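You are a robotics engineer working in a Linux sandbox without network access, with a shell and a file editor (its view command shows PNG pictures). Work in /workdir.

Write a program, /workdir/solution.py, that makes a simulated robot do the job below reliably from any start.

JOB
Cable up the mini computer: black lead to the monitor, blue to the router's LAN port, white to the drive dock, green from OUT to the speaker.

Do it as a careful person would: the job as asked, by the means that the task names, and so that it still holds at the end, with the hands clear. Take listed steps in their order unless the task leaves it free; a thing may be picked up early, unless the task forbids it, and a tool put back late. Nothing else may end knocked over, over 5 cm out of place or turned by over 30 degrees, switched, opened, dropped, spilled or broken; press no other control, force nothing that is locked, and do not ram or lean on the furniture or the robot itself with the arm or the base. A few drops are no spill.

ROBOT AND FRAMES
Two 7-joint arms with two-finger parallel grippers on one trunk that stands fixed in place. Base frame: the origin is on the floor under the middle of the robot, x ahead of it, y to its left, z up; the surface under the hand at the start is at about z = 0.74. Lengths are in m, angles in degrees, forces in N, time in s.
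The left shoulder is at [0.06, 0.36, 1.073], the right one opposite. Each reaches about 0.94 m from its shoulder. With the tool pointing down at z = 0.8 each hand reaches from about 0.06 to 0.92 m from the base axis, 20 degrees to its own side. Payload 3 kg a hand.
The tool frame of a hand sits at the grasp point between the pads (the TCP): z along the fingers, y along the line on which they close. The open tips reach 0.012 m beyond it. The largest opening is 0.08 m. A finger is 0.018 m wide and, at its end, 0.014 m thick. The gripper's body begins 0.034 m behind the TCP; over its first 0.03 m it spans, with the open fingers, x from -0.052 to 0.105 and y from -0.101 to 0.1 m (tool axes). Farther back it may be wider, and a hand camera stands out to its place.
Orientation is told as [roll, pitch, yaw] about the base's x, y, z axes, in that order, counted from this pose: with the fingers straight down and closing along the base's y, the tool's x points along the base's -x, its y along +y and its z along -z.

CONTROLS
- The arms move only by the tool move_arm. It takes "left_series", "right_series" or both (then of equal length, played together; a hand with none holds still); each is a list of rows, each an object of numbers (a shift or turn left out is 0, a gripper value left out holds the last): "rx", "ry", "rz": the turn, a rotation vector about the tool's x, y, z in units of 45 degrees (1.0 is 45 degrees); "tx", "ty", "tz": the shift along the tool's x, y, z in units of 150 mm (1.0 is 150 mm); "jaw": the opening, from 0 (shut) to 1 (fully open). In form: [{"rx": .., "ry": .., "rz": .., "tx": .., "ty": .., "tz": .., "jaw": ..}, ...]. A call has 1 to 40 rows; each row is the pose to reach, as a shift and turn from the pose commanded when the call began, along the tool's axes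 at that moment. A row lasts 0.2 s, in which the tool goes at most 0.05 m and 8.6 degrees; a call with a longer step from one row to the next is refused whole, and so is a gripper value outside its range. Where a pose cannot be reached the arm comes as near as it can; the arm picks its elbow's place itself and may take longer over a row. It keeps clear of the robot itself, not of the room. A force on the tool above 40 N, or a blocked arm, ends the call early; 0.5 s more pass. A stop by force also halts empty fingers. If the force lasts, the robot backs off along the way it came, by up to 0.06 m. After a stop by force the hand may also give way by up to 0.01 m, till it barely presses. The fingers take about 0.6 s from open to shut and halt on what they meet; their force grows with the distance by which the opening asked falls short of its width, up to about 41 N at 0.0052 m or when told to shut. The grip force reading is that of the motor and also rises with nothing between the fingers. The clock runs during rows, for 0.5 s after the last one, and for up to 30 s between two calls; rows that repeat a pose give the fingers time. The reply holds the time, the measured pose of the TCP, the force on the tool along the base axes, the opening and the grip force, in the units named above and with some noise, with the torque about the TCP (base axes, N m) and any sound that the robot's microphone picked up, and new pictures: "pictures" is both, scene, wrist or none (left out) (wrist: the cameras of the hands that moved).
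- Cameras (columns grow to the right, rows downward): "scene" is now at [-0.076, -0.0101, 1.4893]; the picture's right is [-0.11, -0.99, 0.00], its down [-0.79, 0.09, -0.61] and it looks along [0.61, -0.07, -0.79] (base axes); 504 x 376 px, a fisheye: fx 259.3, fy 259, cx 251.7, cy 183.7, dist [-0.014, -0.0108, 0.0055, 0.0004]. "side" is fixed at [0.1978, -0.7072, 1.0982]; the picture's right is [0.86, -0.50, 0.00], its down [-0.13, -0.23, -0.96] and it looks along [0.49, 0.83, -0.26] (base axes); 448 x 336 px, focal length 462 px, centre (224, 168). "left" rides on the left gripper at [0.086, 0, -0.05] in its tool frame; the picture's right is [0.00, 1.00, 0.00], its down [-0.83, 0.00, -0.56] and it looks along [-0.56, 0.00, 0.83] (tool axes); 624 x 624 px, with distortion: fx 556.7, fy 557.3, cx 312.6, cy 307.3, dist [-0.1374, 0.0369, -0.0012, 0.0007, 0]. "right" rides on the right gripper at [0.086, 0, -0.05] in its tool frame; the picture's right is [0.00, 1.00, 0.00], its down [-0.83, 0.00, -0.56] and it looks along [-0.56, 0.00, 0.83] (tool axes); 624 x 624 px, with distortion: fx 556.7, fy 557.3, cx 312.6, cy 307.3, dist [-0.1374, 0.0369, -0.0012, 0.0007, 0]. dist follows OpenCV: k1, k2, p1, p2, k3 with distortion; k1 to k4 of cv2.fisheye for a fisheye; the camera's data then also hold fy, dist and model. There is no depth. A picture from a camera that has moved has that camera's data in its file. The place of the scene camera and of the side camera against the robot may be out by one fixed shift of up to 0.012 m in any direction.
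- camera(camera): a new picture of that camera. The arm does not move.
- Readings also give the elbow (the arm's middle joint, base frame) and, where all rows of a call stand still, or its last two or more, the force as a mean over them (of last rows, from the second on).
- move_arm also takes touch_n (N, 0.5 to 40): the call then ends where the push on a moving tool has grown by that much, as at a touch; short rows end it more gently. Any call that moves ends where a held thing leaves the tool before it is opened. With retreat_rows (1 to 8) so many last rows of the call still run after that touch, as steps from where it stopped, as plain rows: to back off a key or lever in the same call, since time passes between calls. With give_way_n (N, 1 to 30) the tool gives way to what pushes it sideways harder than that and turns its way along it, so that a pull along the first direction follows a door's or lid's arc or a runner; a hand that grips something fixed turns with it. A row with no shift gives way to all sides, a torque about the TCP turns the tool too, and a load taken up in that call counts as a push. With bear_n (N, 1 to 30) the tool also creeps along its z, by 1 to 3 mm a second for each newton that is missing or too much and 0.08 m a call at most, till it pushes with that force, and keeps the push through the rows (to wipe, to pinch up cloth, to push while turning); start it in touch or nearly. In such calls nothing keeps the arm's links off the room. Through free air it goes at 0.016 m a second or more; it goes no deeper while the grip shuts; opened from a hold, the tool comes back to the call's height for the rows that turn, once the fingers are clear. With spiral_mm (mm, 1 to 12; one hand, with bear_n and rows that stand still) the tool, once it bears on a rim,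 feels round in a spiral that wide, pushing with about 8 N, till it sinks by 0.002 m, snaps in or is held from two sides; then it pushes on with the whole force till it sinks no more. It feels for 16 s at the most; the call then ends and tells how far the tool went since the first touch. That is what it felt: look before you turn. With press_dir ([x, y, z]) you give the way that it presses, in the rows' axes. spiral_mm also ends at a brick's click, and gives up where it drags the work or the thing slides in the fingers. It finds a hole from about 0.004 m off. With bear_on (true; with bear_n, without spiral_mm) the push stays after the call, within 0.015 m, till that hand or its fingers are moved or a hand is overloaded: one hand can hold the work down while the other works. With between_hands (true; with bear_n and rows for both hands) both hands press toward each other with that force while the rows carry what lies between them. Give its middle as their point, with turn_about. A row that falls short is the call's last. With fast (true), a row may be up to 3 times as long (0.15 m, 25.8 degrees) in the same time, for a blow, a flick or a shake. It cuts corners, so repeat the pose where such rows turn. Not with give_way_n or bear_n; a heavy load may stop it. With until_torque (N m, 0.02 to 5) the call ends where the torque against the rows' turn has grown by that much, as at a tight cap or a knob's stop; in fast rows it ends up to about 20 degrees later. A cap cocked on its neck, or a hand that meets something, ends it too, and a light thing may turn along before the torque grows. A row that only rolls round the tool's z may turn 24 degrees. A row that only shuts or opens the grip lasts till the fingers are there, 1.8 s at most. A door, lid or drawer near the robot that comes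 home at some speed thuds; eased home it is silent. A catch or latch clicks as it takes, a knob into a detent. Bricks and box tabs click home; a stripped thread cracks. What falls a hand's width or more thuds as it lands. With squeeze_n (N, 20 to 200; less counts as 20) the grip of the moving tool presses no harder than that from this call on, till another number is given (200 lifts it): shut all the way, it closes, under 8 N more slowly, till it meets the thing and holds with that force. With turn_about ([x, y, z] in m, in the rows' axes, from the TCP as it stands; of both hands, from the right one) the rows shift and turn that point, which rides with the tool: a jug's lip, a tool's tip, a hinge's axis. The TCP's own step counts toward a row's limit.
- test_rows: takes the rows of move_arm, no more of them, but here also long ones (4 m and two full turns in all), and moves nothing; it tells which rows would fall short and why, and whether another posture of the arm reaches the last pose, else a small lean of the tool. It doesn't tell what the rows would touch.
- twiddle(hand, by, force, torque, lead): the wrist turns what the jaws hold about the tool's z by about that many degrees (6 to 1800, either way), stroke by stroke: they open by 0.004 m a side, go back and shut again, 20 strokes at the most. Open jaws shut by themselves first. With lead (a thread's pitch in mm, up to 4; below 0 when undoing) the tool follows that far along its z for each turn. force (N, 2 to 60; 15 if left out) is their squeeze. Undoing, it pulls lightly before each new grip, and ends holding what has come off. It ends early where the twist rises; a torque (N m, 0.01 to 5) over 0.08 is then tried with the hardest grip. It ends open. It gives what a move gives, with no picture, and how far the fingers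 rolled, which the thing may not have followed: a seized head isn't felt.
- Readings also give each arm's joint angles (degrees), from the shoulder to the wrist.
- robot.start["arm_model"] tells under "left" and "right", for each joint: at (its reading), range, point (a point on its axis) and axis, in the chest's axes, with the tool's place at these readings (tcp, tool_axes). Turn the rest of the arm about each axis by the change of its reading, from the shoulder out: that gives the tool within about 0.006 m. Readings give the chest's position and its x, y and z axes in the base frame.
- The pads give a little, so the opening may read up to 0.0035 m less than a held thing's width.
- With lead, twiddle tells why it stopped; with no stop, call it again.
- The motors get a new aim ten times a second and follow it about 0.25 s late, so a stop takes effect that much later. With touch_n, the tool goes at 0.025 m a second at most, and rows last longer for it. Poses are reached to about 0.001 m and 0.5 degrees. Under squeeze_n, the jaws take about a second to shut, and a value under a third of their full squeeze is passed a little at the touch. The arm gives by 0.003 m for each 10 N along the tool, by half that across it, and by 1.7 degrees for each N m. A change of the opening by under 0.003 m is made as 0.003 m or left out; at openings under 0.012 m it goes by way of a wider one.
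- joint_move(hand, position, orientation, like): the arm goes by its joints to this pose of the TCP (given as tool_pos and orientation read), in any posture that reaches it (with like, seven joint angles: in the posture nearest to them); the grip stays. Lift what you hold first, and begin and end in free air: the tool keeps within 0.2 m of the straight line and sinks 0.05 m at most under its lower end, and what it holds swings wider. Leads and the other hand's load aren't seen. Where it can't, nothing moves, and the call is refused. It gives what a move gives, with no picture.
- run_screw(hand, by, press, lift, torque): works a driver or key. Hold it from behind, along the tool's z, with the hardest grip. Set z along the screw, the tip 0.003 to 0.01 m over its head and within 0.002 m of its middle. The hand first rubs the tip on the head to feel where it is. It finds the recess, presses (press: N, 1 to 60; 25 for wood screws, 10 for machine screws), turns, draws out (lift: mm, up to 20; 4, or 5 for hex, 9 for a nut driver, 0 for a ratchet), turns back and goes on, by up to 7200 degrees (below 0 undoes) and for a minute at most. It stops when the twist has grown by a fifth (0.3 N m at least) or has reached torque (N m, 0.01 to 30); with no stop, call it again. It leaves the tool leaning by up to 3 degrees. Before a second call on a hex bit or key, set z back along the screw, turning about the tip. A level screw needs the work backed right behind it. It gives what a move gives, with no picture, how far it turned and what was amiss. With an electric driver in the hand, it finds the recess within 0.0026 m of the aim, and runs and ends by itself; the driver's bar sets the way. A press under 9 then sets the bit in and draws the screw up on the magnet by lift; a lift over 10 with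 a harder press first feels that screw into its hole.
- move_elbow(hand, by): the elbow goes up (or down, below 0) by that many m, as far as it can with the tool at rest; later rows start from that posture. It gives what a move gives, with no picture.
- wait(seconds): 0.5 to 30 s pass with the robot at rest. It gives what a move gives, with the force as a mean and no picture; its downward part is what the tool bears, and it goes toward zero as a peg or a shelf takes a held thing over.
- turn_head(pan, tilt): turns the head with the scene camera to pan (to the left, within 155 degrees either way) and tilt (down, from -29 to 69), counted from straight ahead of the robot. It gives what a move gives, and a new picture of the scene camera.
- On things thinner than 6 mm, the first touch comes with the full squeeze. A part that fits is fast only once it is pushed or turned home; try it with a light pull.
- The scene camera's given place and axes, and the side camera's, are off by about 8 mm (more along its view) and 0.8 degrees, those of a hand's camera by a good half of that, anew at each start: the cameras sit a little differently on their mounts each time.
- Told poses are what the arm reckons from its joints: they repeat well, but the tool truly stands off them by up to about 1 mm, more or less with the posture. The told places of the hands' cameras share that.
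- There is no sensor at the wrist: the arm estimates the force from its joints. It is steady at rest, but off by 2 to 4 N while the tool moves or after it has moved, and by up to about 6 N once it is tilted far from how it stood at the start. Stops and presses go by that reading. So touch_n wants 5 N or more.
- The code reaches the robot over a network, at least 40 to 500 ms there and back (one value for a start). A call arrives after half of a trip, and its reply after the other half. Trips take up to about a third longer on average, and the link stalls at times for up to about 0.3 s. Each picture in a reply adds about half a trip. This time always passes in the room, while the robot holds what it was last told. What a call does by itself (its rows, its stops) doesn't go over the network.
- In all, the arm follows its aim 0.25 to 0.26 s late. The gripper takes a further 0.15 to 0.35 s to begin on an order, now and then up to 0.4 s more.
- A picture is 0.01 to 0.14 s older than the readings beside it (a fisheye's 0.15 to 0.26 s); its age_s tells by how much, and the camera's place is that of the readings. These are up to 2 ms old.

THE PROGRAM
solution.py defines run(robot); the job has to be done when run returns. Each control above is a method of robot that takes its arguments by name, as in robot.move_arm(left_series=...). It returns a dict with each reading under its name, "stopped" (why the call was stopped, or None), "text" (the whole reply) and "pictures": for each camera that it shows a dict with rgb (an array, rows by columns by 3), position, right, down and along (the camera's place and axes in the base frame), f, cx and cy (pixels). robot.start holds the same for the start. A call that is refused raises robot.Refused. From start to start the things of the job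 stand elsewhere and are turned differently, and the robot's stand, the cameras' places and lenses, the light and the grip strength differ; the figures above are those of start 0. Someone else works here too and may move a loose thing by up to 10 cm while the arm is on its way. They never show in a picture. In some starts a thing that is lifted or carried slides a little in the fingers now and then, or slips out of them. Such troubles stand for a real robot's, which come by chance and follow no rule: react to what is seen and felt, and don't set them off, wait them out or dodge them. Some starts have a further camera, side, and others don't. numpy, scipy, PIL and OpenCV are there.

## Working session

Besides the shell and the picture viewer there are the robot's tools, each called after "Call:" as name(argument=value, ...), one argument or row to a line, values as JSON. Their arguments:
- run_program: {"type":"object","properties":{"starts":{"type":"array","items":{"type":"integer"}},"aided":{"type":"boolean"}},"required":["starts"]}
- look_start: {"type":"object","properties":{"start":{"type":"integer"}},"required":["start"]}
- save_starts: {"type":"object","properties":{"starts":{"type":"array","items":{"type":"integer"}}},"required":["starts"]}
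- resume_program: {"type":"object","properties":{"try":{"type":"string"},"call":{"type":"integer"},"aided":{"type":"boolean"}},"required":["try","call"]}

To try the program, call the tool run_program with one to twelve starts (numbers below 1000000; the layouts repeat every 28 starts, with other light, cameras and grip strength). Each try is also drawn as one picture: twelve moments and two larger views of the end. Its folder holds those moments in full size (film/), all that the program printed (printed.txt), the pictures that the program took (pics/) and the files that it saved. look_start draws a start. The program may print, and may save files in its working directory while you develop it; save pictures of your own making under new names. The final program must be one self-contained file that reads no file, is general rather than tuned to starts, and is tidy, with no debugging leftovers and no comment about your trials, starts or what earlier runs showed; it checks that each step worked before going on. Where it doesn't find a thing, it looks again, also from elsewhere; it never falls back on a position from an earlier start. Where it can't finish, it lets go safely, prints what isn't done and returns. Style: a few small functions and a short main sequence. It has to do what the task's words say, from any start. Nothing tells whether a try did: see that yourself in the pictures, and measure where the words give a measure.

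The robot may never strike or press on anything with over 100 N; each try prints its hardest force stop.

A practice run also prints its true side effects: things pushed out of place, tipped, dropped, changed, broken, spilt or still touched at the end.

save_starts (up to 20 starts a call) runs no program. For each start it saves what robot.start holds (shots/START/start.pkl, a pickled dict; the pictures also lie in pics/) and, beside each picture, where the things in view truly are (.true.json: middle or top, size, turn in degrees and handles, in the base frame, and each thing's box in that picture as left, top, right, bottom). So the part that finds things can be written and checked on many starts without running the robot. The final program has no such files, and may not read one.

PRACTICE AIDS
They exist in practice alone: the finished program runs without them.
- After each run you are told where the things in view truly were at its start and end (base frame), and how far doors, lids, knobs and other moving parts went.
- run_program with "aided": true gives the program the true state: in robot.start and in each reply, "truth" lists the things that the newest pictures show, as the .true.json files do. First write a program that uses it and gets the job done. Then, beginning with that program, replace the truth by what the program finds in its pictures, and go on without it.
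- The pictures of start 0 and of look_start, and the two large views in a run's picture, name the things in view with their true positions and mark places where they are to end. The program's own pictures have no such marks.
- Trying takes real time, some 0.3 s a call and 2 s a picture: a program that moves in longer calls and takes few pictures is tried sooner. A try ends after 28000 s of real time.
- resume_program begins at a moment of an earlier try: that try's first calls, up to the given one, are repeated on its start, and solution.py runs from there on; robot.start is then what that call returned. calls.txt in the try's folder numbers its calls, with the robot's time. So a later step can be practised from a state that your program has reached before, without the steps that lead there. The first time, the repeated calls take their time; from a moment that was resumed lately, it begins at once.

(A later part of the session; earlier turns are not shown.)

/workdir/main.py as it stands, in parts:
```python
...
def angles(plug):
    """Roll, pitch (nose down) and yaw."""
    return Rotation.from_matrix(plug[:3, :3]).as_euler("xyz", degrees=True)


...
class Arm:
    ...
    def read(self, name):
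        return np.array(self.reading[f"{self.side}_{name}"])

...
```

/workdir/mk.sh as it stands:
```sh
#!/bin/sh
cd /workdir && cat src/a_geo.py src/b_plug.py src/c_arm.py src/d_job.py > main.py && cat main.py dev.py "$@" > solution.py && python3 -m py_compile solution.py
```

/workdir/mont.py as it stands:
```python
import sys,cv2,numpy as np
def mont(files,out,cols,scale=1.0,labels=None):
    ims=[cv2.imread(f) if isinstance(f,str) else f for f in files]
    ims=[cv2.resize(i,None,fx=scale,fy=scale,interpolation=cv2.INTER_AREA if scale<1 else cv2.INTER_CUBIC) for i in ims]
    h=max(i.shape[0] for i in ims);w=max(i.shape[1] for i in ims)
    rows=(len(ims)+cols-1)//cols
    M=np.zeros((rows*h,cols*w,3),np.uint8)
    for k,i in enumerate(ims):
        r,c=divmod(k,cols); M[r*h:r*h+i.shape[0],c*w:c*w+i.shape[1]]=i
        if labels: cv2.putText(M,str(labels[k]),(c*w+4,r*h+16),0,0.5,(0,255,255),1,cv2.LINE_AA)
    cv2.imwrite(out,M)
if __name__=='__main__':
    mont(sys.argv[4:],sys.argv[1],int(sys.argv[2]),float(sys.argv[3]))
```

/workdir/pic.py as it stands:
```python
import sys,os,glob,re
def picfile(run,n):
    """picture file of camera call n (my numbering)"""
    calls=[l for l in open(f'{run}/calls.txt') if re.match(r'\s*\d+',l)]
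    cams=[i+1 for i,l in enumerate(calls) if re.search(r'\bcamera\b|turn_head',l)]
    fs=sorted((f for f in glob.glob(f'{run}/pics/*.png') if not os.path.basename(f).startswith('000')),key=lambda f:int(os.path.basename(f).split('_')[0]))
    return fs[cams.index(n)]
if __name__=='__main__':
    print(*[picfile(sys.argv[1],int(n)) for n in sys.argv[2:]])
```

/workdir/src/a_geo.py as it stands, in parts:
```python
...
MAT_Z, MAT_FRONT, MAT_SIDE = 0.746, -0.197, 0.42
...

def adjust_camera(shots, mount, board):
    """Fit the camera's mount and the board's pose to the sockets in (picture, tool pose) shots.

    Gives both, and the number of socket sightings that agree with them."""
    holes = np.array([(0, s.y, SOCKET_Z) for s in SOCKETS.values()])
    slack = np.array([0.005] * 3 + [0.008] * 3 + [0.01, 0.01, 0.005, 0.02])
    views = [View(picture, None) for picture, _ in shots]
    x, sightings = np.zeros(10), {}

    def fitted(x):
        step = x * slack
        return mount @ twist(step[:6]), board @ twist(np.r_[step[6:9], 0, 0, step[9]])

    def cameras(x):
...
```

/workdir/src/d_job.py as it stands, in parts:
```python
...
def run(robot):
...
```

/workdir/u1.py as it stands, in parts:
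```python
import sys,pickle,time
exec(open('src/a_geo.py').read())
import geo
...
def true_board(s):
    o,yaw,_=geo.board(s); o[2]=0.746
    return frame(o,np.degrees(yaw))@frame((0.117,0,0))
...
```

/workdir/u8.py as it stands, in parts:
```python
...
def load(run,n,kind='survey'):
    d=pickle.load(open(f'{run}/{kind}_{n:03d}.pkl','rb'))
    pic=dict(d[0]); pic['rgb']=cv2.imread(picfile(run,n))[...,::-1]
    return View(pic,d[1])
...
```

View /workdir/v/a.png

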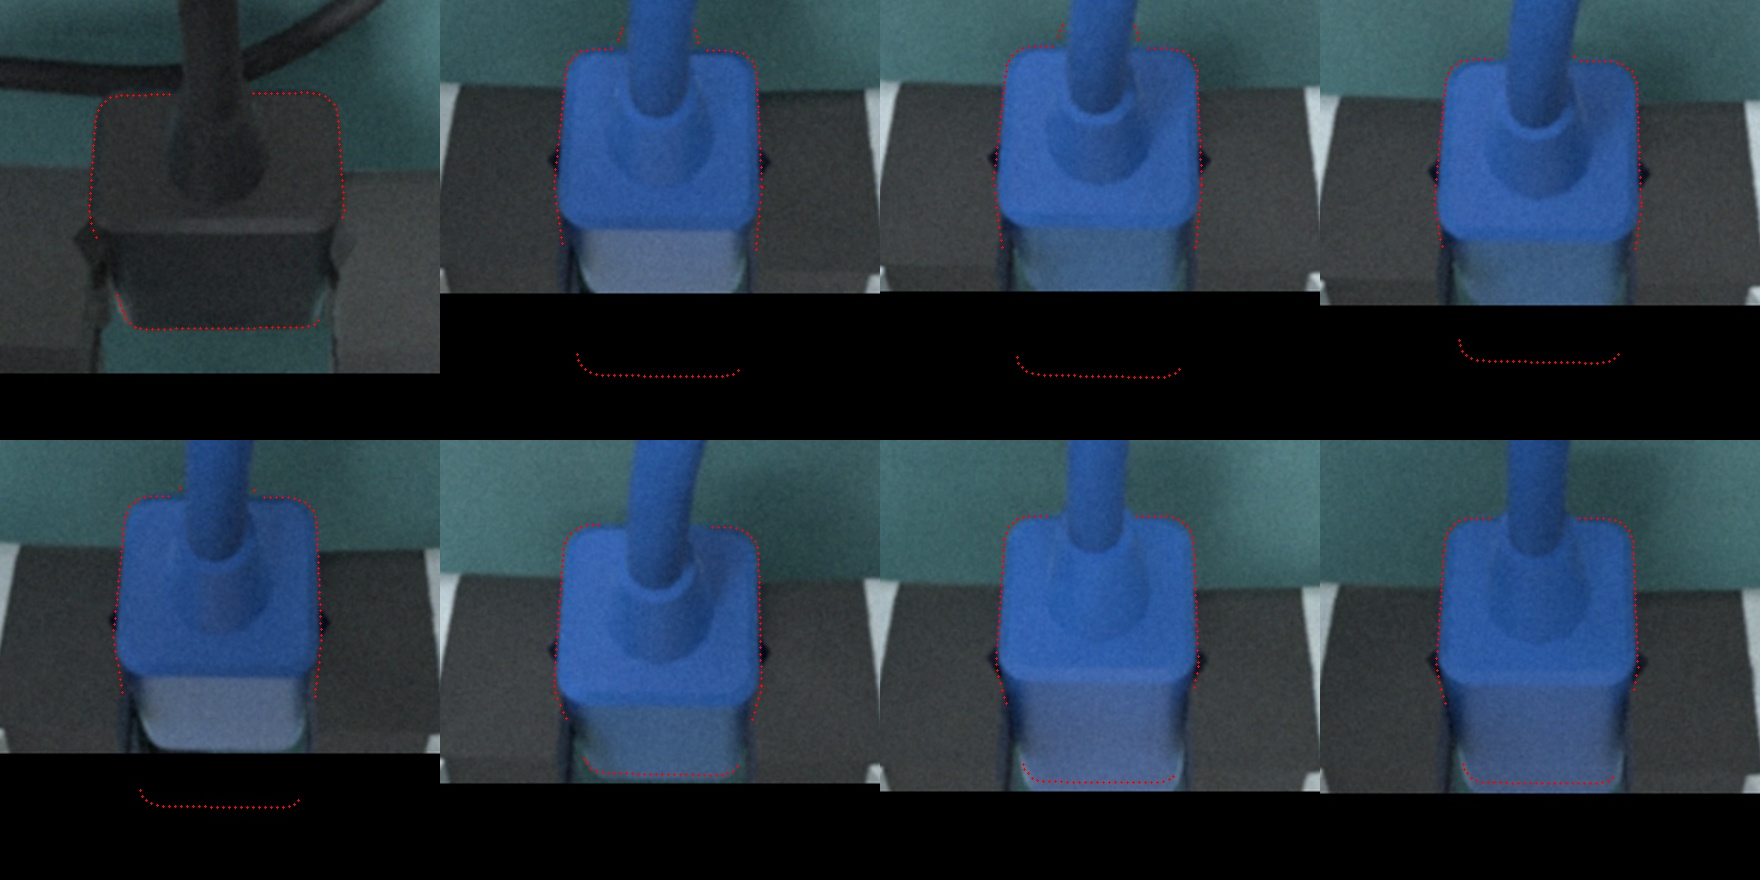

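```bash
cd /workdir && grep -E "^   #(44[6-9]|45[0-2]|47[2-4]|48[3-5]|49[4-6]|52[7-9]|54[4-8]|57[3-9]|58[0-2]) " runs/015_start2/log.txt | cut -c1-170; python3 - <<'E'
from pic import picfile
import subprocess
import glob
ns=sorted(int(f[-7:-4]) for f in glob.glob('runs/015_start2/survey_*.pkl'))
print([n for n in ns if 440<n<600])
fs=[picfile('runs/015_start2',n) for n in (445,449,471,482,493,526,543,590)]
subprocess.run(['python3','mont.py','v/a.png','4','0.7']+fs)
E
```

```text
   #447 t=862 l 16 (-60.5 125.8 101.5 | 0.0 -7.8 -61.7) F [-1.3 -0.2 -0.4] gap 30.1    j [ 12   1 102 -58]
   #449 t=868 l 14 (-51.3 104.5 61.5 | -0.1 -30.0 -12.1) F [ 1.5 -1.1 -0.3] gap 53.1    j [ 20  -2 111 -24]
   #450 t=870 l 3 (-51.9 104.3 37.3 | 0.5 -30.2 -12.1) F [-3.6  0.1  7. ] gap 52.9    j [ 20   0 110 -24]
   #451 t=871 l 7 (-52.9 104.2 28.6 | 0.6 -29.9 -12.1) F [-1.7 -1.2  6.1] gap 52.9 7 TOUCH  j [ 20   0 109 -24]
   #452 t=873 l 5 (-77.0 107.4 75.7 | -0.2 -29.9 -12.1) F [ 2.5 -0.6 -0.9] gap 53.1    j [ 19   0 118 -24]
   #472 t=919 l 13 (-49.8 106.8 64.5 | 4.1 -0.3 -13.9) F [-0.4 -1.9  0. ] gap 48.1    j [17 -2 93  3]
   #473 t=920 l 3 (-49.0 106.6 39.5 | 4.1 -0.1 -13.4) F [-0.1 -1.4  3.9] gap 48.1    j [17 -2 91  3]
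   #474 t=921 l 7 (-50.4 106.6 31.9 | 4.3 -0.1 -13.2) F [-2.  -2.3  4. ] gap 48.1 7 TOUCH  j [17 -2 91  4]
   #483 t=943 l 13 (-53.1 104.0 61.1 | -0.0 -30.1 -13.5) F [ 0.6 -1.9  0. ] gap 53.1    j [ 16   1 113  -8]
   #484 t=944 l 3 (-53.1 103.9 40.1 | 0.7 -30.7 -13.6) F [-3.5  0.3 11.1] gap 52.9    j [ 17   0 112  -8]
   #485 t=945 l 8 (-53.0 103.3 38.3 | 0.6 -30.3 -13.9) F [-1.6 -0.1  5.8] gap 53.1 7 TOUCH  j [ 16   0 112  -8]
   #494 t=966 l 13 (-53.5 112.6 64.1 | 7.8 0.4 -13.6) F [ 0.9 -2.  -0.1] gap 54.2    j [21 -6 94  5]
   #495 t=968 l 3 (-51.9 111.8 38.1 | 8.2 -0.2 -13.7) F [ 1.3 -1.1  4.4] gap 54.2    j [21 -7 92  5]
   #496 t=969 l 6 (-53.3 111.3 27.1 | 8.6 -0.3 -13.3) F [-2.3 -1.6  6. ] gap 54.2 7 TOUCH  j [22 -7 92  6]
   #527 t=1039 l 13 (-52.6 113.5 63.8 | 4.3 -0.2 -14.7) F [ 1.  -0.5 -1.3] gap 48.1    j [22 -8 94 -2]
   #528 t=1040 l 3 (-53.2 113.2 37.6 | 3.8 0.1 -14.4) F [ 0.6 -2.7 -0.6] gap 48.1    j [21 -8 93 -2]
   #529 t=1042 l 6 (-52.1 113.6 26.0 | 3.9 0.0 -14.9) F [-0.  -2.   0.3] gap 48.1 7 TOUCH  j [21 -7 92 -2]
   #544 t=1074 l 8 (-30.0 142.2 61.1 | 0.2 -15.0 8.5) F [ 0.3 -0.3 -0.4] gap 23.0    j [ 18  -6 101  23]
   #545 t=1075 l 3 (-29.1 142.9 33.9 | 0.2 -15.0 9.0) F [-0.3 -0.9 -0.2] gap 23.0    j [ 18  -7 100  23]
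   #546 t=1076 l 6 (-30.3 141.8 15.6 | -0.3 -15.0 8.6) F [ 0.2 -0.3  0. ] gap 23.0 7   j [17 -6 99 23]
   #547 t=1078 l 3 (-30.3 141.8 15.5 | -0.3 -15.0 8.6) F [ 1.  -0.3 -0.6] gap 14.4    j [17 -6 99 23]
   #548 t=1080 l 8 (-119.5 141.8 44.6 | -0.3 -15.0 8.6) F [ 1.8 -0.8  0.3] gap 14.4    j [ 22  -8 121  26]
   #573 t=1123 l 6 (-117.6 139.2 45.8 | 0.1 27.5 -0.1) F [ 0.3 -1.5  0.5] gap 14.2    j [ 9  3 83  9]
   #575 t=1126 l 9 (-43.7 140.4 40.3 | 0.1 -2.6 -0.1) F [-0.4 -0.5 -0.8] gap 14.2    j [12  0 94 11]
   #576 t=1127 l 2 (-42.0 139.6 40.7 | 0.0 -2.2 0.6) F [-23.1   1.4   5.4] gap 14.2    j [12  0 93 11]
   #577 t=1128 l 2 (-37.5 140.4 38.3 | 0.1 -1.6 0.7) F [ 1.7 -0.8  0.2] gap 14.2  stopped in row 2 (left hand): the force on the tool passed its limit at 42 N (the readin
   #578 t=1132 l 10 (-124.7 141.1 38.5 | 0.1 -1.7 0.7) F [ 0.5 -0.4  0.3] gap 14.2 15   j [ 13   0 114  13]
   #579 t=1134 l 5 (-124.4 140.4 18.1 | 0.5 -13.7 0.5) F [ 2.2 -0.3  3.5] gap 14.2 7 TOUCH  j [ 18  -5 120  17]
   #580 t=1135 l 3 (-124.8 140.6 17.7 | 0.5 -13.6 0.5) F [ 1.5 -0.3  1.1] gap 18.4    j [ 18  -5 120  17]
   #581 t=1137 l 5 (-145.1 140.8 69.2 | 0.5 -13.6 0.5) F [ 0.3 -1.5 -0.4] gap 18.4    j [ 19  -6 127  18]
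   #582 t=1140 l 13 (-302.6 253.5 355.1 | -0.1 -0.1 1.5) F [-0.4 -2.4 -0.4] gap 18.4    j [ 11  -8 139   6]
[442, 444, 446, 448, 456, 458, 460, 467, 469, 471, 478, 480, 482, 489, 491, 493, 500, 502, 504, 511, 513, 515, 522, 524, 526, 533, 535, 537, 539, 541, 543, 551, 553, 556, 565, 574, 584, 586, 588, 590, 592, 594]Traceback (most recent call last):
  File "<stdin>", line 6, in <module>
  File "/workdir/pic.py", line 7, in picfile
    return fs[cams.index(n)]
              ~~~~~~~~~~^^^
ValueError: 445 is not in list
```

View /workdir/v/a.png

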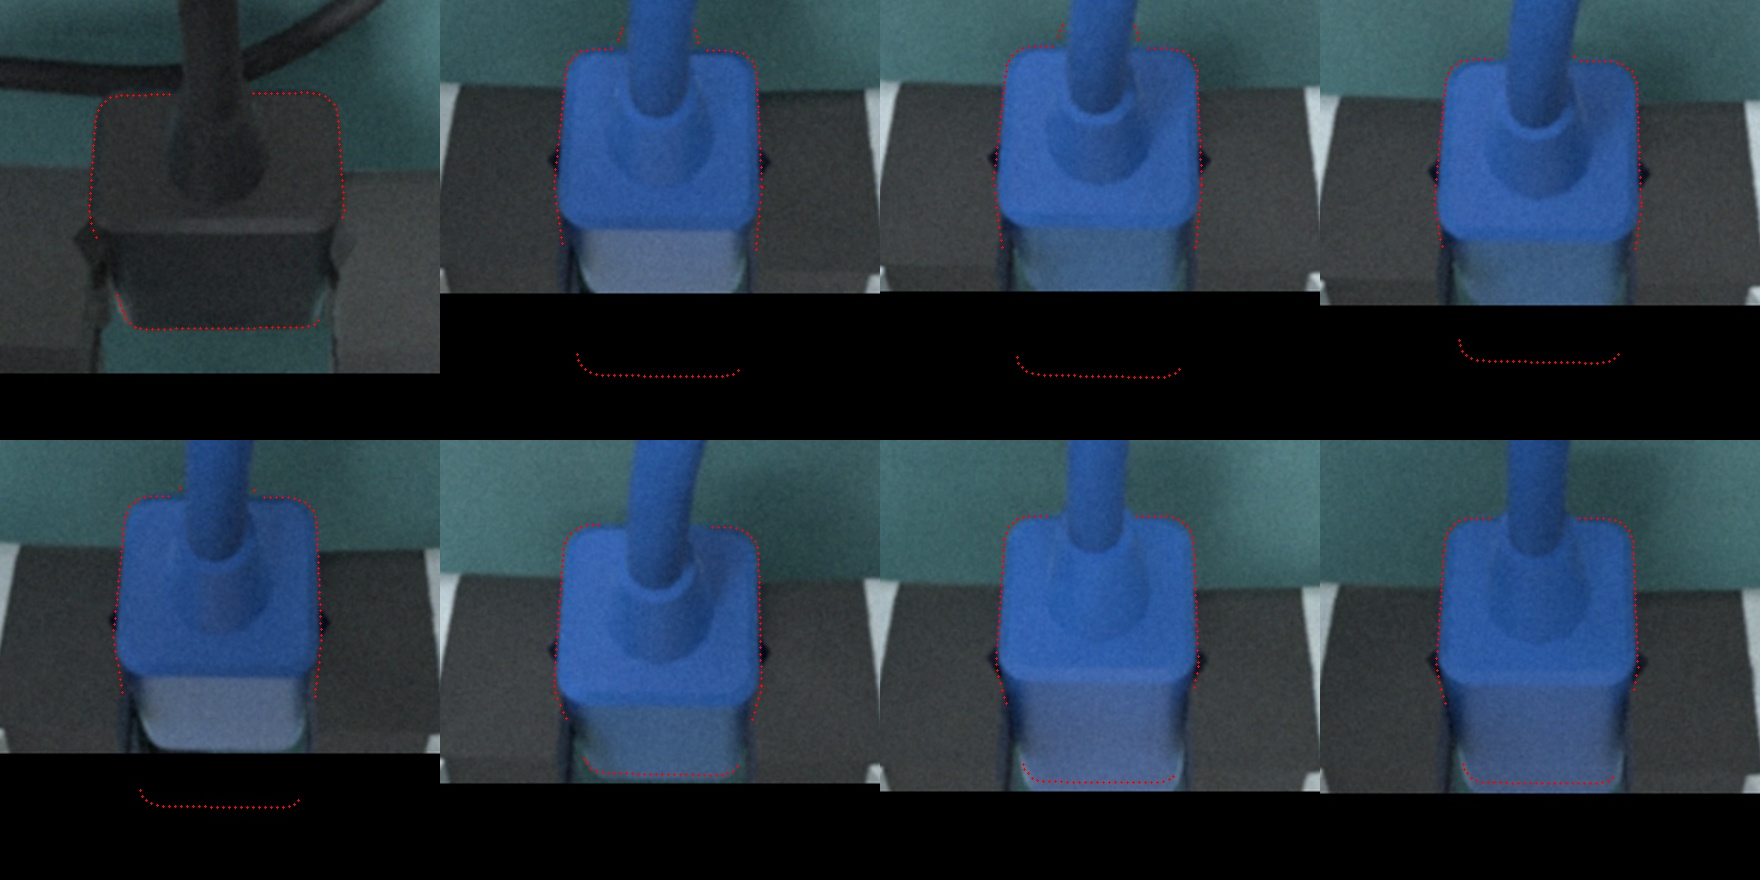

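```bash
cd /workdir && cat u1.py | head -20; cat > u15.py <<'E'
import sys,glob,pickle
exec(open('main.py').read())
from pic import picfile
from u1 import true_board
np.set_printoptions(precision=1,suppress=True,linewidth=200)
def pz(P): return '(%5.1f %5.1f %5.1f | %5.2f %5.2f %5.2f)'%(*(P[:3,3]*1000),*angles(P))
def raw(run,n):
    d=pickle.load(open(f'{run}/survey_{n:03d}.pkl','rb'))
    pic=dict(d[0]); pic['rgb']=cv2.imread(picfile(run,n))[...,::-1]
    return pic,d
def calib_sets(run):
    ns=sorted(int(f[-7:-4]) for f in glob.glob(run+'/survey_*.pkl'))
    for k,side in ((1,'right'),(8,'left')):
        R=[raw(run,n) for n in ns[k:k+6]]
        yield side,[(p,d[4]@d[5]) for p,d in R],R[0][1][2],R[0][1][4]
if __name__=='__main__':
  src=open('src/a_geo.py').read()
  for run in sorted(glob.glob('runs/01[45]_*')):
    st=int(run.split('start')[1]); B=true_board(st)
    for side,shots,mount,board in calib_sets(run):
        for tag,s in (('free',src),('fixz',src.replace('0.01, 0.01, 0.005, 0.02','0.01, 0.01, 0.0001, 0.02'))):
            g={}; exec(s,g); b=board.copy(); b[2,3]=MAT_Z
            m,b2,n=g['adjust_camera'](shots,mount,b)
            print(run,side[0],tag,'mount',pz(inv(mount)@m),'board err',pz(inv(B)@b2),n)
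E
python3 u15.py
```

```text
import sys,pickle,time
exec(open('src/a_geo.py').read())
import geo
np.set_printoptions(precision=1,suppress=True,linewidth=160)
def true_board(s):
    o,yaw,_=geo.board(s); o[2]=0.746
    return frame(o,np.degrees(yaw))@frame((0.117,0,0))
if __name__=='__main__':
  for s in range(28):
    st=pickle.load(open(f'shots/{s}/start.pkl','rb'))
    P=st['pictures']; t=time.time()
    out=[]
    for cs in (('scene','left','right'),('scene',)):
        B,sc=find_board([View(P[c],camera_pose(P[c])) for c in cs])
        E=inv(true_board(s))@B
        out+=[E[:2,3]*1000,round(heading(E),1),round(float(sc),2)]
    print(s,*out,round(time.time()-t,1),st['left_tool_pos'],st['right_tool_pos'],true_board(s)[:2,3].round(3).tolist(),round(heading(true_board(s)),1))
runs/014_start1 r free mount (  0.6  -3.0  -1.1 |  0.23  0.14  0.04) board err ( -0.3   0.6  -1.0 |  0.00  0.00  0.29) 27
runs/014_start1 r fixz mount (  0.3  -2.3  -1.6 |  0.23  0.21  0.01) board err ( -0.4   0.5  -0.2 |  0.00  0.00  0.37) 28
runs/014_start1 l free mount (  1.3  -1.7   4.0 | -0.55 -0.28 -0.34) board err (  1.0   0.4   1.2 |  0.00  0.00  0.10) 34
runs/014_start1 l fixz mount (  1.1  -2.2   4.2 | -0.56 -0.23 -0.36) board err (  1.1   0.3   0.8 |  0.00  0.00  0.15) 34
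runs/014_start7 r free mount ( -3.3  -2.6  -0.1 |  0.26  0.10 -0.47) board err (  1.6  -0.2  -0.3 |  0.00  0.00 -0.31) 28
runs/014_start7 r fixz mount ( -3.4  -2.3  -0.3 |  0.27  0.12 -0.49) board err (  1.6  -0.3  -0.0 |  0.00  0.00 -0.28) 28
runs/014_start7 l free mount (  2.5   3.7  -2.2 |  0.01 -0.18 -0.74) board err (  0.8   0.7  -0.7 |  0.00  0.00  0.30) 41
runs/014_start7 l fixz mount (  2.6   4.2  -2.4 |  0.03 -0.20 -0.72) board err (  0.8   0.7  -0.3 |  0.00  0.00  0.27) 41
runs/015_start18 r free mount ( -2.1   3.9   0.7 | -0.45  0.20  0.13) board err (  0.9   0.3   1.7 |  0.00  0.00  0.11) 31
runs/015_start18 r fixz mount ( -2.1   3.7   0.8 | -0.46  0.19  0.13) board err (  0.9   0.4   1.5 |  0.00  0.00  0.09) 31
runs/015_start18 l free mount ( -7.1   5.6  10.6 |  0.52  0.04  0.14) board err (  0.2  -0.6   0.4 |  0.00  0.00  0.19) 27
runs/015_start18 l fixz mount ( -7.2   5.2  10.9 |  0.49  0.08  0.11) board err (  0.3  -0.6   0.1 |  0.00  0.00  0.25) 27
runs/015_start2 r free mount ( -2.3  -2.2   4.3 | -0.06 -0.12 -0.17) board err ( -0.4   0.5  -1.1 |  0.00  0.00  0.13) 35
runs/015_start2 r fixz mount ( -2.3  -1.9   4.1 | -0.05 -0.11 -0.17) board err ( -0.4   0.5  -0.8 |  0.00  0.00  0.13) 35
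runs/015_start2 l free mount (  2.8  -5.2   5.7 | -0.21 -0.08 -0.45) board err ( -0.2  -0.3  -2.1 |  0.00  0.00  0.00) 40
runs/015_start2 l fixz mount (  2.8  -5.1   5.6 | -0.20 -0.08 -0.44) board err ( -0.2  -0.3  -2.0 |  0.00  0.00 -0.00) 40
runs/015_start4 r free mount (  0.3  -2.6  -2.0 |  0.08  0.28 -0.69) board err ( -0.0  -0.4  -1.0 |  0.00  0.00 -0.25) 35
runs/015_start4 r fixz mount (  0.3  -2.4  -2.1 |  0.09  0.29 -0.70) board err (  0.0  -0.4  -0.8 |  0.00  0.00 -0.25) 35
runs/015_start4 l free mount (  7.9  -3.2   3.9 | -0.68 -0.25 -0.01) board err (  0.3  -0.5  -0.6 |  0.00  0.00 -0.40) 41
runs/015_start4 l fixz mount (  7.9  -2.7   3.6 | -0.66 -0.27  0.00) board err (  0.3  -0.5  -0.1 |  0.00  0.00 -0.41) 41
runs/015_start7 r free mount ( -3.2  -3.0   0.0 |  0.20  0.06 -0.45) board err (  1.6  -0.1  -0.5 |  0.00  0.00 -0.34) 28
runs/015_start7 r fixz mount ( -3.4  -2.4  -0.2 |  0.23  0.09 -0.49) board err (  1.6  -0.2  -0.0 |  0.00  0.00 -0.31) 28
runs/015_start7 l free mount (  2.2   4.5  -2.9 |  0.13 -0.28 -0.58) board err (  0.1   0.2  -0.1 |  0.00  0.00  0.06) 41
runs/015_start7 l fixz mount (  2.2   4.6  -3.0 |  0.14 -0.29 -0.58) board err (  0.1   0.2  -0.0 |  0.00  0.00  0.06) 41
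```

```bash
cd /workdir && wc -l src/*.py dev.py mk.sh && cat src/a_geo.py
```

```text
  220 src/a_geo.py
  190 src/b_plug.py
  315 src/c_arm.py
  268 src/d_job.py
   93 dev.py
    2 mk.sh
 1088 total
"""Cable up the mini computer with four leads, using the hand cameras.

Lengths are in metres and angles in degrees; poses are 4 x 4 matrices.
Board frame: x = 0 at the device faces, x into them, y to the left, z = 0 on the mat.
Plug frame: origin in the middle of the body's front face, x along the nose, z up.
"""
from collections import namedtuple
from contextlib import suppress
from itertools import product

import cv2
import numpy as np
from numpy.linalg import inv, norm
from scipy.ndimage import gaussian_filter1d, map_coordinates
from scipy.optimize import least_squares
from scipy.spatial.transform import Rotation

# ---------------------------------------------------------------- the things
Socket = namedtuple("Socket", "y width height")          # height 0: a round hole
Lead = namedtuple("Lead", "name width height nose hue push sockets")

SOCKETS = {
    "monitor": Socket(0.312, 0.0145, 0.0052),
    "router WAN": Socket(0.184, 0.0123, 0.0086),
    "router LAN": Socket(0.140, 0.0123, 0.0086),
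    "computer VIDEO": Socket(0.066, 0.0145, 0.0052),
    "computer NET": Socket(0.032, 0.0123, 0.0086),
    "computer USB": Socket(-0.002, 0.0126, 0.0052),
    "computer OUT": Socket(-0.036, 0.0042, 0),
    "computer MIC": Socket(-0.068, 0.0042, 0),
    "drive dock": Socket(-0.165, 0.0126, 0.0052),
    "speaker": Socket(-0.295, 0.0042, 0),
}
WHITE_HUE, METAL_HUE = (2, -0.5, -0.5), (2.4, -1.2, -1.2)
# nose: length, width, height; hue: the weights of log red, green and blue that set the plug off from the mat
LEADS = [
    Lead("black", 0.020, 0.012, (0.0085, 0.0143, 0.0046), (1.5, -1.25, -1.25), 28, ("monitor", "computer VIDEO")),
    Lead("blue", 0.015, 0.014, (0.012, 0.012, 0.008), (0, -1.5, 1.5), 22, ("router LAN", "computer NET")),
    Lead("white", 0.017, 0.011, (0.0085, 0.012, 0.0046), WHITE_HUE, 22, ("drive dock", "computer USB")),
    Lead("green", 0.011, 0.011, (0.0135, 0.0035, 0.0035), (0, 1.5, -1.5), 22, ("speaker", "computer OUT")),
]
BODY, RELIEF, SOCKET_Z = 0.030, 0.010, 0.034
MAT_Z, MAT_FRONT, MAT_SIDE = 0.746, -0.197, 0.42
DEVICES = [(0.26, 0.364, 0.062), (0.11, 0.214, 0.062), (-0.09, 0.09, 0.062),      # y from, y to, height
           (-0.217, -0.113, 0.062), (-0.345, -0.245, 0.15)]


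# ---------------------------------------------------------------- geometry
def frame(place=(0, 0, 0), yaw=0, pitch=0, roll=0):
    pose = np.eye(4)
    pose[:3, :3] = Rotation.from_euler("xyz", [roll, pitch, yaw], degrees=True).as_matrix()
    pose[:3, 3] = place
    return pose


def hand_frame(place, yaw=0, tilt=0, roll=0):
    """A tool pose with the fingers down, their tips swung ahead by tilt."""
    return frame(place, yaw, -tilt, roll) @ np.diag([-1.0, 1, -1, 1])


def twist(step):
    """The pose for a shift (three numbers) and a rotation vector (three more)."""
    pose = frame(step[:3])
    pose[:3, :3] = Rotation.from_rotvec(step[3:6]).as_matrix()
    return pose


def untwist(pose):
    return np.r_[pose[:3, 3], Rotation.from_matrix(pose[:3, :3]).as_rotvec()]


def place(pose, points):
    return np.asarray(points) @ pose[:3, :3].T + pose[:3, 3]


def heading(pose):
    return np.degrees(np.arctan2(pose[1, 0], pose[0, 0]))


def hand_yaw(pose):
    return np.degrees(np.arctan2(-pose[0, 1], pose[1, 1]))


def steps(poses, length=0.035):
    """The way through these poses, cut into steps that the arm can do in one row each."""
    path = [poses[0]]
    for start, end in zip(poses, poses[1:]):
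        change = untwist(inv(start) @ end)
        count = int(max(norm(change[:3]) / length, np.degrees(norm(change[3:])) / 7)) + 1
        path += [start @ twist(change * k / count) for k in range(1, count + 1)]
    return path


def on_mat(points):
    return (points[..., 0] > MAT_FRONT) & (abs(points[..., 1]) < MAT_SIDE)


def lattice(*axes):
    return np.stack(np.meshgrid(*axes, indexing="ij"), -1)


def camera_pose(picture):
    pose = frame(picture["position"])
    u, _, v = np.linalg.svd(np.array([picture["right"], picture["down"], picture["along"]]).T)
    pose[:3, :3] = u @ v
    return pose


class View:
    """A picture in log colours, with the pose of its camera in the frame that points are given in."""

    def __init__(self, picture, pose):
        self.picture, self.pose = picture, pose
        self.colour = np.log(np.asarray(picture["rgb"], np.float32) + 12)

    def project(self, points, pose=None):
        local = place(inv(self.pose if pose is None else pose), points)
        lens, k = self.picture, self.picture["dist"]
        xy = local[..., :2] / np.maximum(local[..., 2:], 1e-3)
        r = np.maximum(norm(xy, axis=-1, keepdims=True), 1e-9)
        if len(k) == 4:
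            a = np.arctan(r)
            xy = xy / r * a * (1 + k[0] * a ** 2 + k[1] * a ** 4 + k[2] * a ** 6 + k[3] * a ** 8)
        else:
            p = np.array([k[3], k[2]])
            xy = xy * (1 + k[0] * r ** 2 + k[1] * r ** 4 + 2 * (xy @ p)[..., None]) + p * r ** 2
        return xy * [lens["f"], lens["fy"]] + [lens["cx"], lens["cy"]]

    def at(self, pixels):
        """The log colours at a grid of pixels; NaN outside the picture."""
        pixels = np.clip(pixels, -99, 9999).astype(np.float32)
        return cv2.remap(self.colour, pixels, None, cv2.INTER_LINEAR, borderValue=(np.nan,) * 3)

    def sample(self, points):
        return self.at(self.project(points))

    def covers(self, points):
        return not np.isnan(self.sample(points[None])).any()


# ---------------------------------------------------------------- seeing the board
def tealness(colour):
    r, g, b = np.moveaxis(colour, -1, 0)
    return np.clip((g - r - 0.1) / 0.08, 0, 1) * np.clip((0.3 - abs(b - g)) / 0.1, 0, 1) * np.clip(g - 3.9, 0, 0.2) / 0.2


def find_board(views, cell=0.004):
    """Match the teal mat's outline in base-frame views. Gives the board's pose and a score up to 1."""
    floor = lattice(np.arange(0.2, 1.3, cell), np.arange(-0.8, 0.9, cell), [MAT_Z])[:, :, 0]
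    seen = np.array([tealness(view.sample(floor)) for view in views])
    teal = np.nan_to_num(np.fmax.reduce(seen), nan=0.25).astype(np.float32)
    patch = lattice(np.arange(-0.32, 0.14, cell), np.arange(-0.52, 0.52, cell), [0])[:, :, 0]
    found = []
    for yaw in np.arange(-20, 20.1, 0.5):
        x, y, _ = np.moveaxis(place(frame(yaw=-yaw), patch), -1, 0)
        outside = np.maximum(MAT_FRONT - x, abs(y) - MAT_SIDE)
        mat = (outside < 0) & (x < -0.006)
        rest = (outside > 0) & (outside < 0.04) & (x < 0.03)
        for low, high, _ in DEVICES:
            rest |= (x > -0.006) & (x < 0.05) & (y > low) & (y < high)
        match = cv2.matchTemplate(teal, (mat / mat.sum() - rest / rest.sum()).astype(np.float32), cv2.TM_CCORR)
        i, j = np.unravel_index(match.argmax(), match.shape)
        found.append((frame(floor[i, j] - patch[0, 0], yaw), match[i, j]))
    return max(found, key=lambda f: f[1])


def find_hole(view, socket, near, window, cell=0.000125):
    """The point on the face plane, within window of near, at which the view shows this socket; or None."""
    half = np.array([socket.width, socket.height or socket.width]) / 2
    n = ((half + 0.002) / cell).astype(int)
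    yz = lattice(np.arange(-n[0], n[0] + 1), np.arange(-n[1], n[1] + 1)) * cell
    rim = (abs(yz) - half).max(-1) if socket.height else norm(yz, axis=-1) - half[0]
    kernel = rim * np.exp(-(rim / 0.00045) ** 2 / 2)
    kernel /= np.where(kernel > 0, kernel[kernel > 0].sum(), -kernel[kernel < 0].sum())
    m = int(window / cell)
    grid = near + lattice([0], *(np.arange(-k - m, k + m + 1) * cell for k in n))[0]
    grey = view.sample(grid).mean(-1)
    if np.isnan(grey).any():
        return None
    match = cv2.matchTemplate(grey, kernel.astype(np.float32), cv2.TM_CCORR)
    i, j = np.unravel_index(match.argmax(), match.shape)
    if match[i, j] < 0.1 or not (0 < i < 2 * m and 0 < j < 2 * m):
        return None
    fine = [(a - c) / (2 * (a - 2 * b + c)) for a, b, c in (match[i - 1:i + 2, j], match[i, j - 1:j + 2])]
    return near + cell * np.array([0, i + fine[0] - m, j + fine[1] - m])


def adjust_camera(shots, mount, board):
    """Fit the camera's mount and the board's pose to the sockets in (picture, tool pose) shots.

    Gives both, and the number of socket sightings that agree with them."""
    holes = np.array([(0, s.y, SOCKET_Z) for s in SOCKETS.values()])
    slack = np.array([0.005] * 3 + [0.008] * 3 + [0.01, 0.01, 0.005, 0.02])
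    views = [View(picture, None) for picture, _ in shots]
    x, sightings = np.zeros(10), {}

    def fitted(x):
        step = x * slack
        return mount @ twist(step[:6]), board @ twist(np.r_[step[6:9], 0, 0, step[9]])

    def cameras(x):
        new_mount, new_board = fitted(x)
        return [inv(new_board) @ tool @ new_mount for _, tool in shots]

    def misses(x):
        at = [view.project(holes, pose) for view, pose in zip(views, cameras(x))]
        return np.concatenate([at[v][h] - pixel for (v, h), pixel in sightings.items()] + [x / 3])

    everyone = range(len(views))
    for chosen, window, spread in [([v], 0.014 if v == 0 else 0.009, 3) for v in everyone] + \
            [(everyone, 0.004, 1.5), (everyone, 0.002, 0.8)]:
        for v in chosen:
            views[v].pose = cameras(x)[v]
            for h, socket in enumerate(SOCKETS.values()):
                sightings.pop((v, h), None)
                hole = find_hole(views[v], socket, holes[h], window)
                if hole is not None:
                    sightings[v, h] = views[v].project(hole)
        x = least_squares(misses, x, loss="soft_l1" if spread > 2 else "cauchy", f_scale=spread).x
    return *fitted(x), int((norm(misses(x)[:-10].reshape(-1, 2), axis=1) < 1.2).sum())
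```

```bash
cd /workdir && cat src/b_plug.py
```

```text
# ---------------------------------------------------------------- seeing the plugs
HUE_ON_TABLE = dict.fromkeys((WHITE_HUE, METAL_HUE), (-2.5, 0, 2.5))      # against beige instead of teal
MAT_GRID = lattice(np.arange(-0.29, 0.03, 0.001), np.arange(-0.5, 0.5, 0.001), [0.005])[:, :, 0]
# how far a guessed pose may be off: along x, y, z and about x, y, z
LEVEL = (0.01, 0.01, 0.0003, 0.1, 0.1, 20)
ASKEW = (0.005, 0.003, 0.003, 8, 8, 8)
IN_HAND = (0.0015, 0.0003, 0.002, 3, 5, 0.3)
IN_SOCKET = (0.001, 0.001, 0.0005, 1, 1, 1)


def middle(plug):
    return place(plug, (-BODY / 2, 0, 0))


def angles(plug):
    """Roll, pitch (nose down) and yaw."""
    return Rotation.from_matrix(plug[:3, :3]).as_euler("xyz", degrees=True)


def loft(*rings):
    """Points round a row of rounded rectangles, each given as x, width, height and corner radius."""
    angle = np.radians(np.add.outer([0, 90, 180, 270], [0.1, 30, 60, 89.9]).ravel())
    way = np.c_[np.cos(angle), np.sin(angle)]
    return np.concatenate([np.c_[np.full(16, x), np.sign(way) * (np.array([w, h]) / 2 - r) + r * way]
                           for x, w, h, r in rings])


def plug_parts(lead, nose=True):
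    """The convex parts of a plug, each with the colour weights that show it (None: it only hides others)."""
    w, h, tail = lead.width, lead.height, -BODY - RELIEF
    end = (w - 0.0014, h - 0.0014, 0.0013)
    parts = [(loft((0, *end), (-0.0007, w, h, 0.002), (0.0007 - BODY, w, h, 0.002), (-BODY, *end)), lead.hue),
             (loft((-BODY, 0.008, 0.008, 0.004), (tail, 0.0055, 0.0055, 0.00275)), lead.hue),
             (loft((tail, 0.004, 0.004, 0.002), (tail - 0.01, 0.006, 0.006, 0.003)), None)]
    if nose:                                  # its sides mirror the mat, so that only its top shows
        length, w, h = lead.nose
        parts.append((lattice([0, length], [-w / 2, w / 2], [h / 2 if w != h else 0]).reshape(-1, 3), METAL_HUE))
    return parts


def outline(view, pose, parts, covers):
    """The plug's visible outline: points (plug frame), outward normals in the picture, and colour weights."""
    clouds = [place(pose, cloud) for cloud, _ in parts] + list(covers)
    pixels = [view.project(cloud).astype(np.float32) for cloud in clouds]
    hulls = [cv2.convexHull(p, returnPoints=False)[:, 0] for p in pixels]
    shapes = [p[hull] for p, hull in zip(pixels, hulls)]
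    eye = view.pose[:3, 3]
    hides_beyond = [0] * len(parts) + [norm(cover - eye, axis=1).min() + 0.008 for cover in covers]
    found = []
    for k, (cloud, hue) in enumerate(parts):
        if hue is None:
            continue
        ring = np.r_[hulls[k], hulls[k][0]]
        run = np.r_[0, np.cumsum(norm(np.diff(pixels[k][ring], axis=0), axis=1))]
        along = np.arange(0, run[-1], 3.0)
        points = np.array([np.interp(along, run, axis) for axis in cloud[ring].T]).T
        sides = np.diff(pixels[k][ring], axis=0)[np.searchsorted(run, along, "right") - 1]
        normals = sides[:, ::-1] * [1, -1] / norm(sides, axis=1, keepdims=True)
        rays = place(pose, points) - eye
        for point, normal, pixel, far, teal in zip(points, normals, view.project(eye + rays).tolist(), norm(rays, axis=1),
                                                   on_mat(eye - rays * eye[2] / rays[:, 2:])):
            if not any(far > hides_beyond[other] and cv2.pointPolygonTest(shape, pixel, True) > -2
                       for other, shape in enumerate(shapes) if other != k):
                found.append([*point, *normal, *(hue if teal else HUE_ON_TABLE.get(hue, hue))])
    return np.split(np.reshape(found, (-1, 8)), [3, 5], axis=1)


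def find_edges(view, pixels, normals, hues, reach):
    """For each outline point: how far out the best edge lies (pixels), and how strong it is."""
    steps = np.arange(-reach - 3, reach + 3.1, 0.5)
    at = (pixels[:, None] + steps[:, None] * normals[:, None]).astype(np.float32)
    side = (normals[:, None, ::-1] * [1, -1]).astype(np.float32)
    colour = np.mean([view.at(at + k * side) for k in (-1, 0, 1)], axis=0)
    fall = np.nan_to_num(-2 * gaussian_filter1d((colour * hues[:, None]).sum(-1), 2, order=1))
    best = 5 + (fall * np.exp(-(steps / reach) ** 2 / 2))[:, 5:-5].argmax(1)
    a, b, c = (fall[np.arange(len(best)), best + k] for k in (-1, 0, 1))
    return steps[best] + 0.5 * np.clip((a - c) / np.minimum(2 * (a - 2 * b + c), -1e-6), -1, 1), b


def fit_plug(views, parts, guess, slack, reaches=(14, 10, 6, 4, 2.5), covers=()):
    """Fit a plug's outline near a guessed pose. Gives the pose and the share of the outline that lies on edges."""
    slack = np.r_[slack[:3], np.radians(slack[3:])]
    x = np.zeros(4 + 2 * len(views))          # the change of pose, then a small shift for each further view
    centre = frame((-BODY / 2, 0, 0))

    def pose(step):
        return guess @ centre @ twist(step[:6] * slack) @ inv(centre)

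    def pixels(step):
        plug, shifts = pose(step), np.r_[0, 0, step[6:] / 2].reshape(-1, 2)
        return [view.project(place(plug, line[0])) + shift for view, line, shift in zip(views, lines, shifts)]

    def across(step):
        return np.concatenate([(at * line[1]).sum(1) for at, line in zip(pixels(step), lines)])

    for reach in reaches:
        lines = [outline(view, pose(x), parts, covers) for view in views]
        if not all(12 < len(line[0]) < 2000 for line in lines):
            return guess, 0
        out, strength = np.hstack([find_edges(view, at, *line[1:], reach) for view, at, line in zip(views, pixels(x), lines)])
        weight, start, unit = np.clip(strength / 0.1, 0, 1), across(x), np.eye(len(x))
        slope = np.array([across(x + 0.001 * e) - start for e in unit]).T / 0.001
        change = np.zeros(len(x))
        for spread in np.geomspace(reach, reach / 4, 5):
            w = weight / (1 + ((slope @ change - out) / spread) ** 2) / spread
            change = np.linalg.solve(slope.T * w @ slope + unit, slope.T * w @ out - x)
        x = x + change
    return pose(x), np.mean(weight * (abs(across(x) - start - out) < 1.5))


def best_fits(views, parts, guesses, *options):
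    return sorted((fit_plug(views, parts, guess, *options) for guess in guesses), key=lambda fit: -fit[1])


def colour_masks(view):
    """The pixels that may belong to each lead, going by their colour as against the mat's."""
    floor = np.nan_to_num(view.sample(MAT_GRID))
    mat = np.median(floor[tealness(floor) >= min(tealness(floor).max(), 0.9)], axis=0)
    r, g, b = cv2.split(cv2.GaussianBlur(view.colour - mat, (0, 0), 1))
    bare = ((abs(r - g) < 0.14) & (abs(b - g) < 0.14)).astype(np.float32)
    light = g - cv2.GaussianBlur(g * bare, (0, 0), 20) / (cv2.GaussianBlur(bare, (0, 0), 20) + 0.001)
    blue, green = b - g > 0.2, (b - g < -0.25) & (r - g < 0.15)
    grey = (r - g > 0.14) & ~blue & ~green
    black, white = grey & (light < 0.15), grey & (light > 0) & (b - g > -0.085)
    return {"black": black, "blue": blue, "white": white, "green": green, "any": black | blue | white | green}


class Survey:
    """What board-frame views show on the mat: the loose plugs as (lead, pose), and where anything lies."""

    def __init__(self, views, leads, around=(0, 0, 0), radius=1):
        self.views, self.masks = views, [colour_masks(view) for view in views]
        near = norm((MAT_GRID - around)[..., :2], axis=-1) < radius
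        found = [(score, lead, pose) for lead in leads
                 for pose, score in find_plugs(views, lead, near & self.shows(MAT_GRID, lead.name, 0))]
        self.plugs = []
        for _, lead, pose in sorted(found, key=lambda f: -f[0]):
            if all(norm(middle(pose) - middle(other)) > 0.009 for _, other in self.plugs):
                self.plugs.append((lead, pose))

    def shows(self, points, name, unseen):
        """Whether each point lies on the mask of this name in every view."""
        return np.all([map_coordinates(masks[name], np.moveaxis(view.project(points)[..., ::-1], -1, 0), order=0, cval=unseen)
                       for view, masks in zip(self.views, self.masks)], axis=0)

    def clutter(self, points):
        """The share of these points at which something may lie."""
        return self.shows(points, "any", 1).mean()


def find_plugs(views, lead, mask):
    """The plugs, as (pose, score), at the thick places of a lead's colour on the mat grid."""
    thick = cv2.GaussianBlur(cv2.distanceTransform(mask.astype(np.uint8), cv2.DIST_L2, 5), (0, 0), 2)
    thick[(thick < 2.8) | (MAT_GRID[..., 0] > -0.012)] = 0
    _, blobs, sizes, _ = cv2.connectedComponentsWithStats((thick > 0).astype(np.uint8))
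    thick[sizes[blobs, cv2.CC_STAT_AREA] > 2500] = 0           # far too large: the floor or a device
    thick[np.isin(blobs, np.r_[blobs[0], blobs[:, 0], blobs[:, -1]])] = 0
    thick[~on_mat(MAT_GRID)] /= 4                              # tried last
    plugs = []
    for _ in range(10):
        if not thick.any():
            break
        seed = MAT_GRID[np.unravel_index(thick.argmax(), thick.shape)]
        pose, score = find_lie(views, lead, seed)
        thick[norm(MAT_GRID - seed, axis=-1) < 0.012] = 0
        if score > 0.55 and -0.002 < middle(pose)[2] < 0.025:
            plugs.append((pose, score))
            local = place(inv(frame(middle(pose), heading(pose))), MAT_GRID)
            thick[(abs(local[..., 0]) < 0.03) & (abs(local[..., 1]) < lead.width / 2 + 0.003)] = 0
    return plugs


def find_lie(views, lead, seed):
    """How a plug lies near this place: flat, unless on its side or askew fits clearly better."""
    length, width, height = lead.nose
    on_side = lead._replace(width=lead.height, height=lead.width, nose=(length, height, width))
    fits, period = [], 90 if on_side == lead else 180
    for roll, shape in ((0, lead), (90, on_side))[:period // 90]:
        parts = plug_parts(shape)
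        guesses = [frame((*seed[:2], shape.height / 2), yaw) @ frame((BODY / 2, 0, 0)) for yaw in range(0, 360, 30)]
        guesses = [pose for pose, _ in best_fits(views[-1:], parts, guesses, LEVEL, (18, 10, 5))[:3]]
        pose, score = best_fits(views, parts, guesses, LEVEL, (10, 6, 4, 2.5))[0]
        fits.append((pose @ frame(roll=roll), score - roll / 1500))
        if len(views) > 1 and score < 0.9:
            pose, score = best_fits(views, parts, [pose @ frame(roll=turn) for turn in (0, 25, -25)], ASKEW)[0]
            fits.append((pose @ frame(roll=roll), score - 0.08))
    pose, score = max(fits, key=lambda fit: fit[1])
    return pose @ frame(roll=-period * round(angles(pose)[0] / period)), score
```

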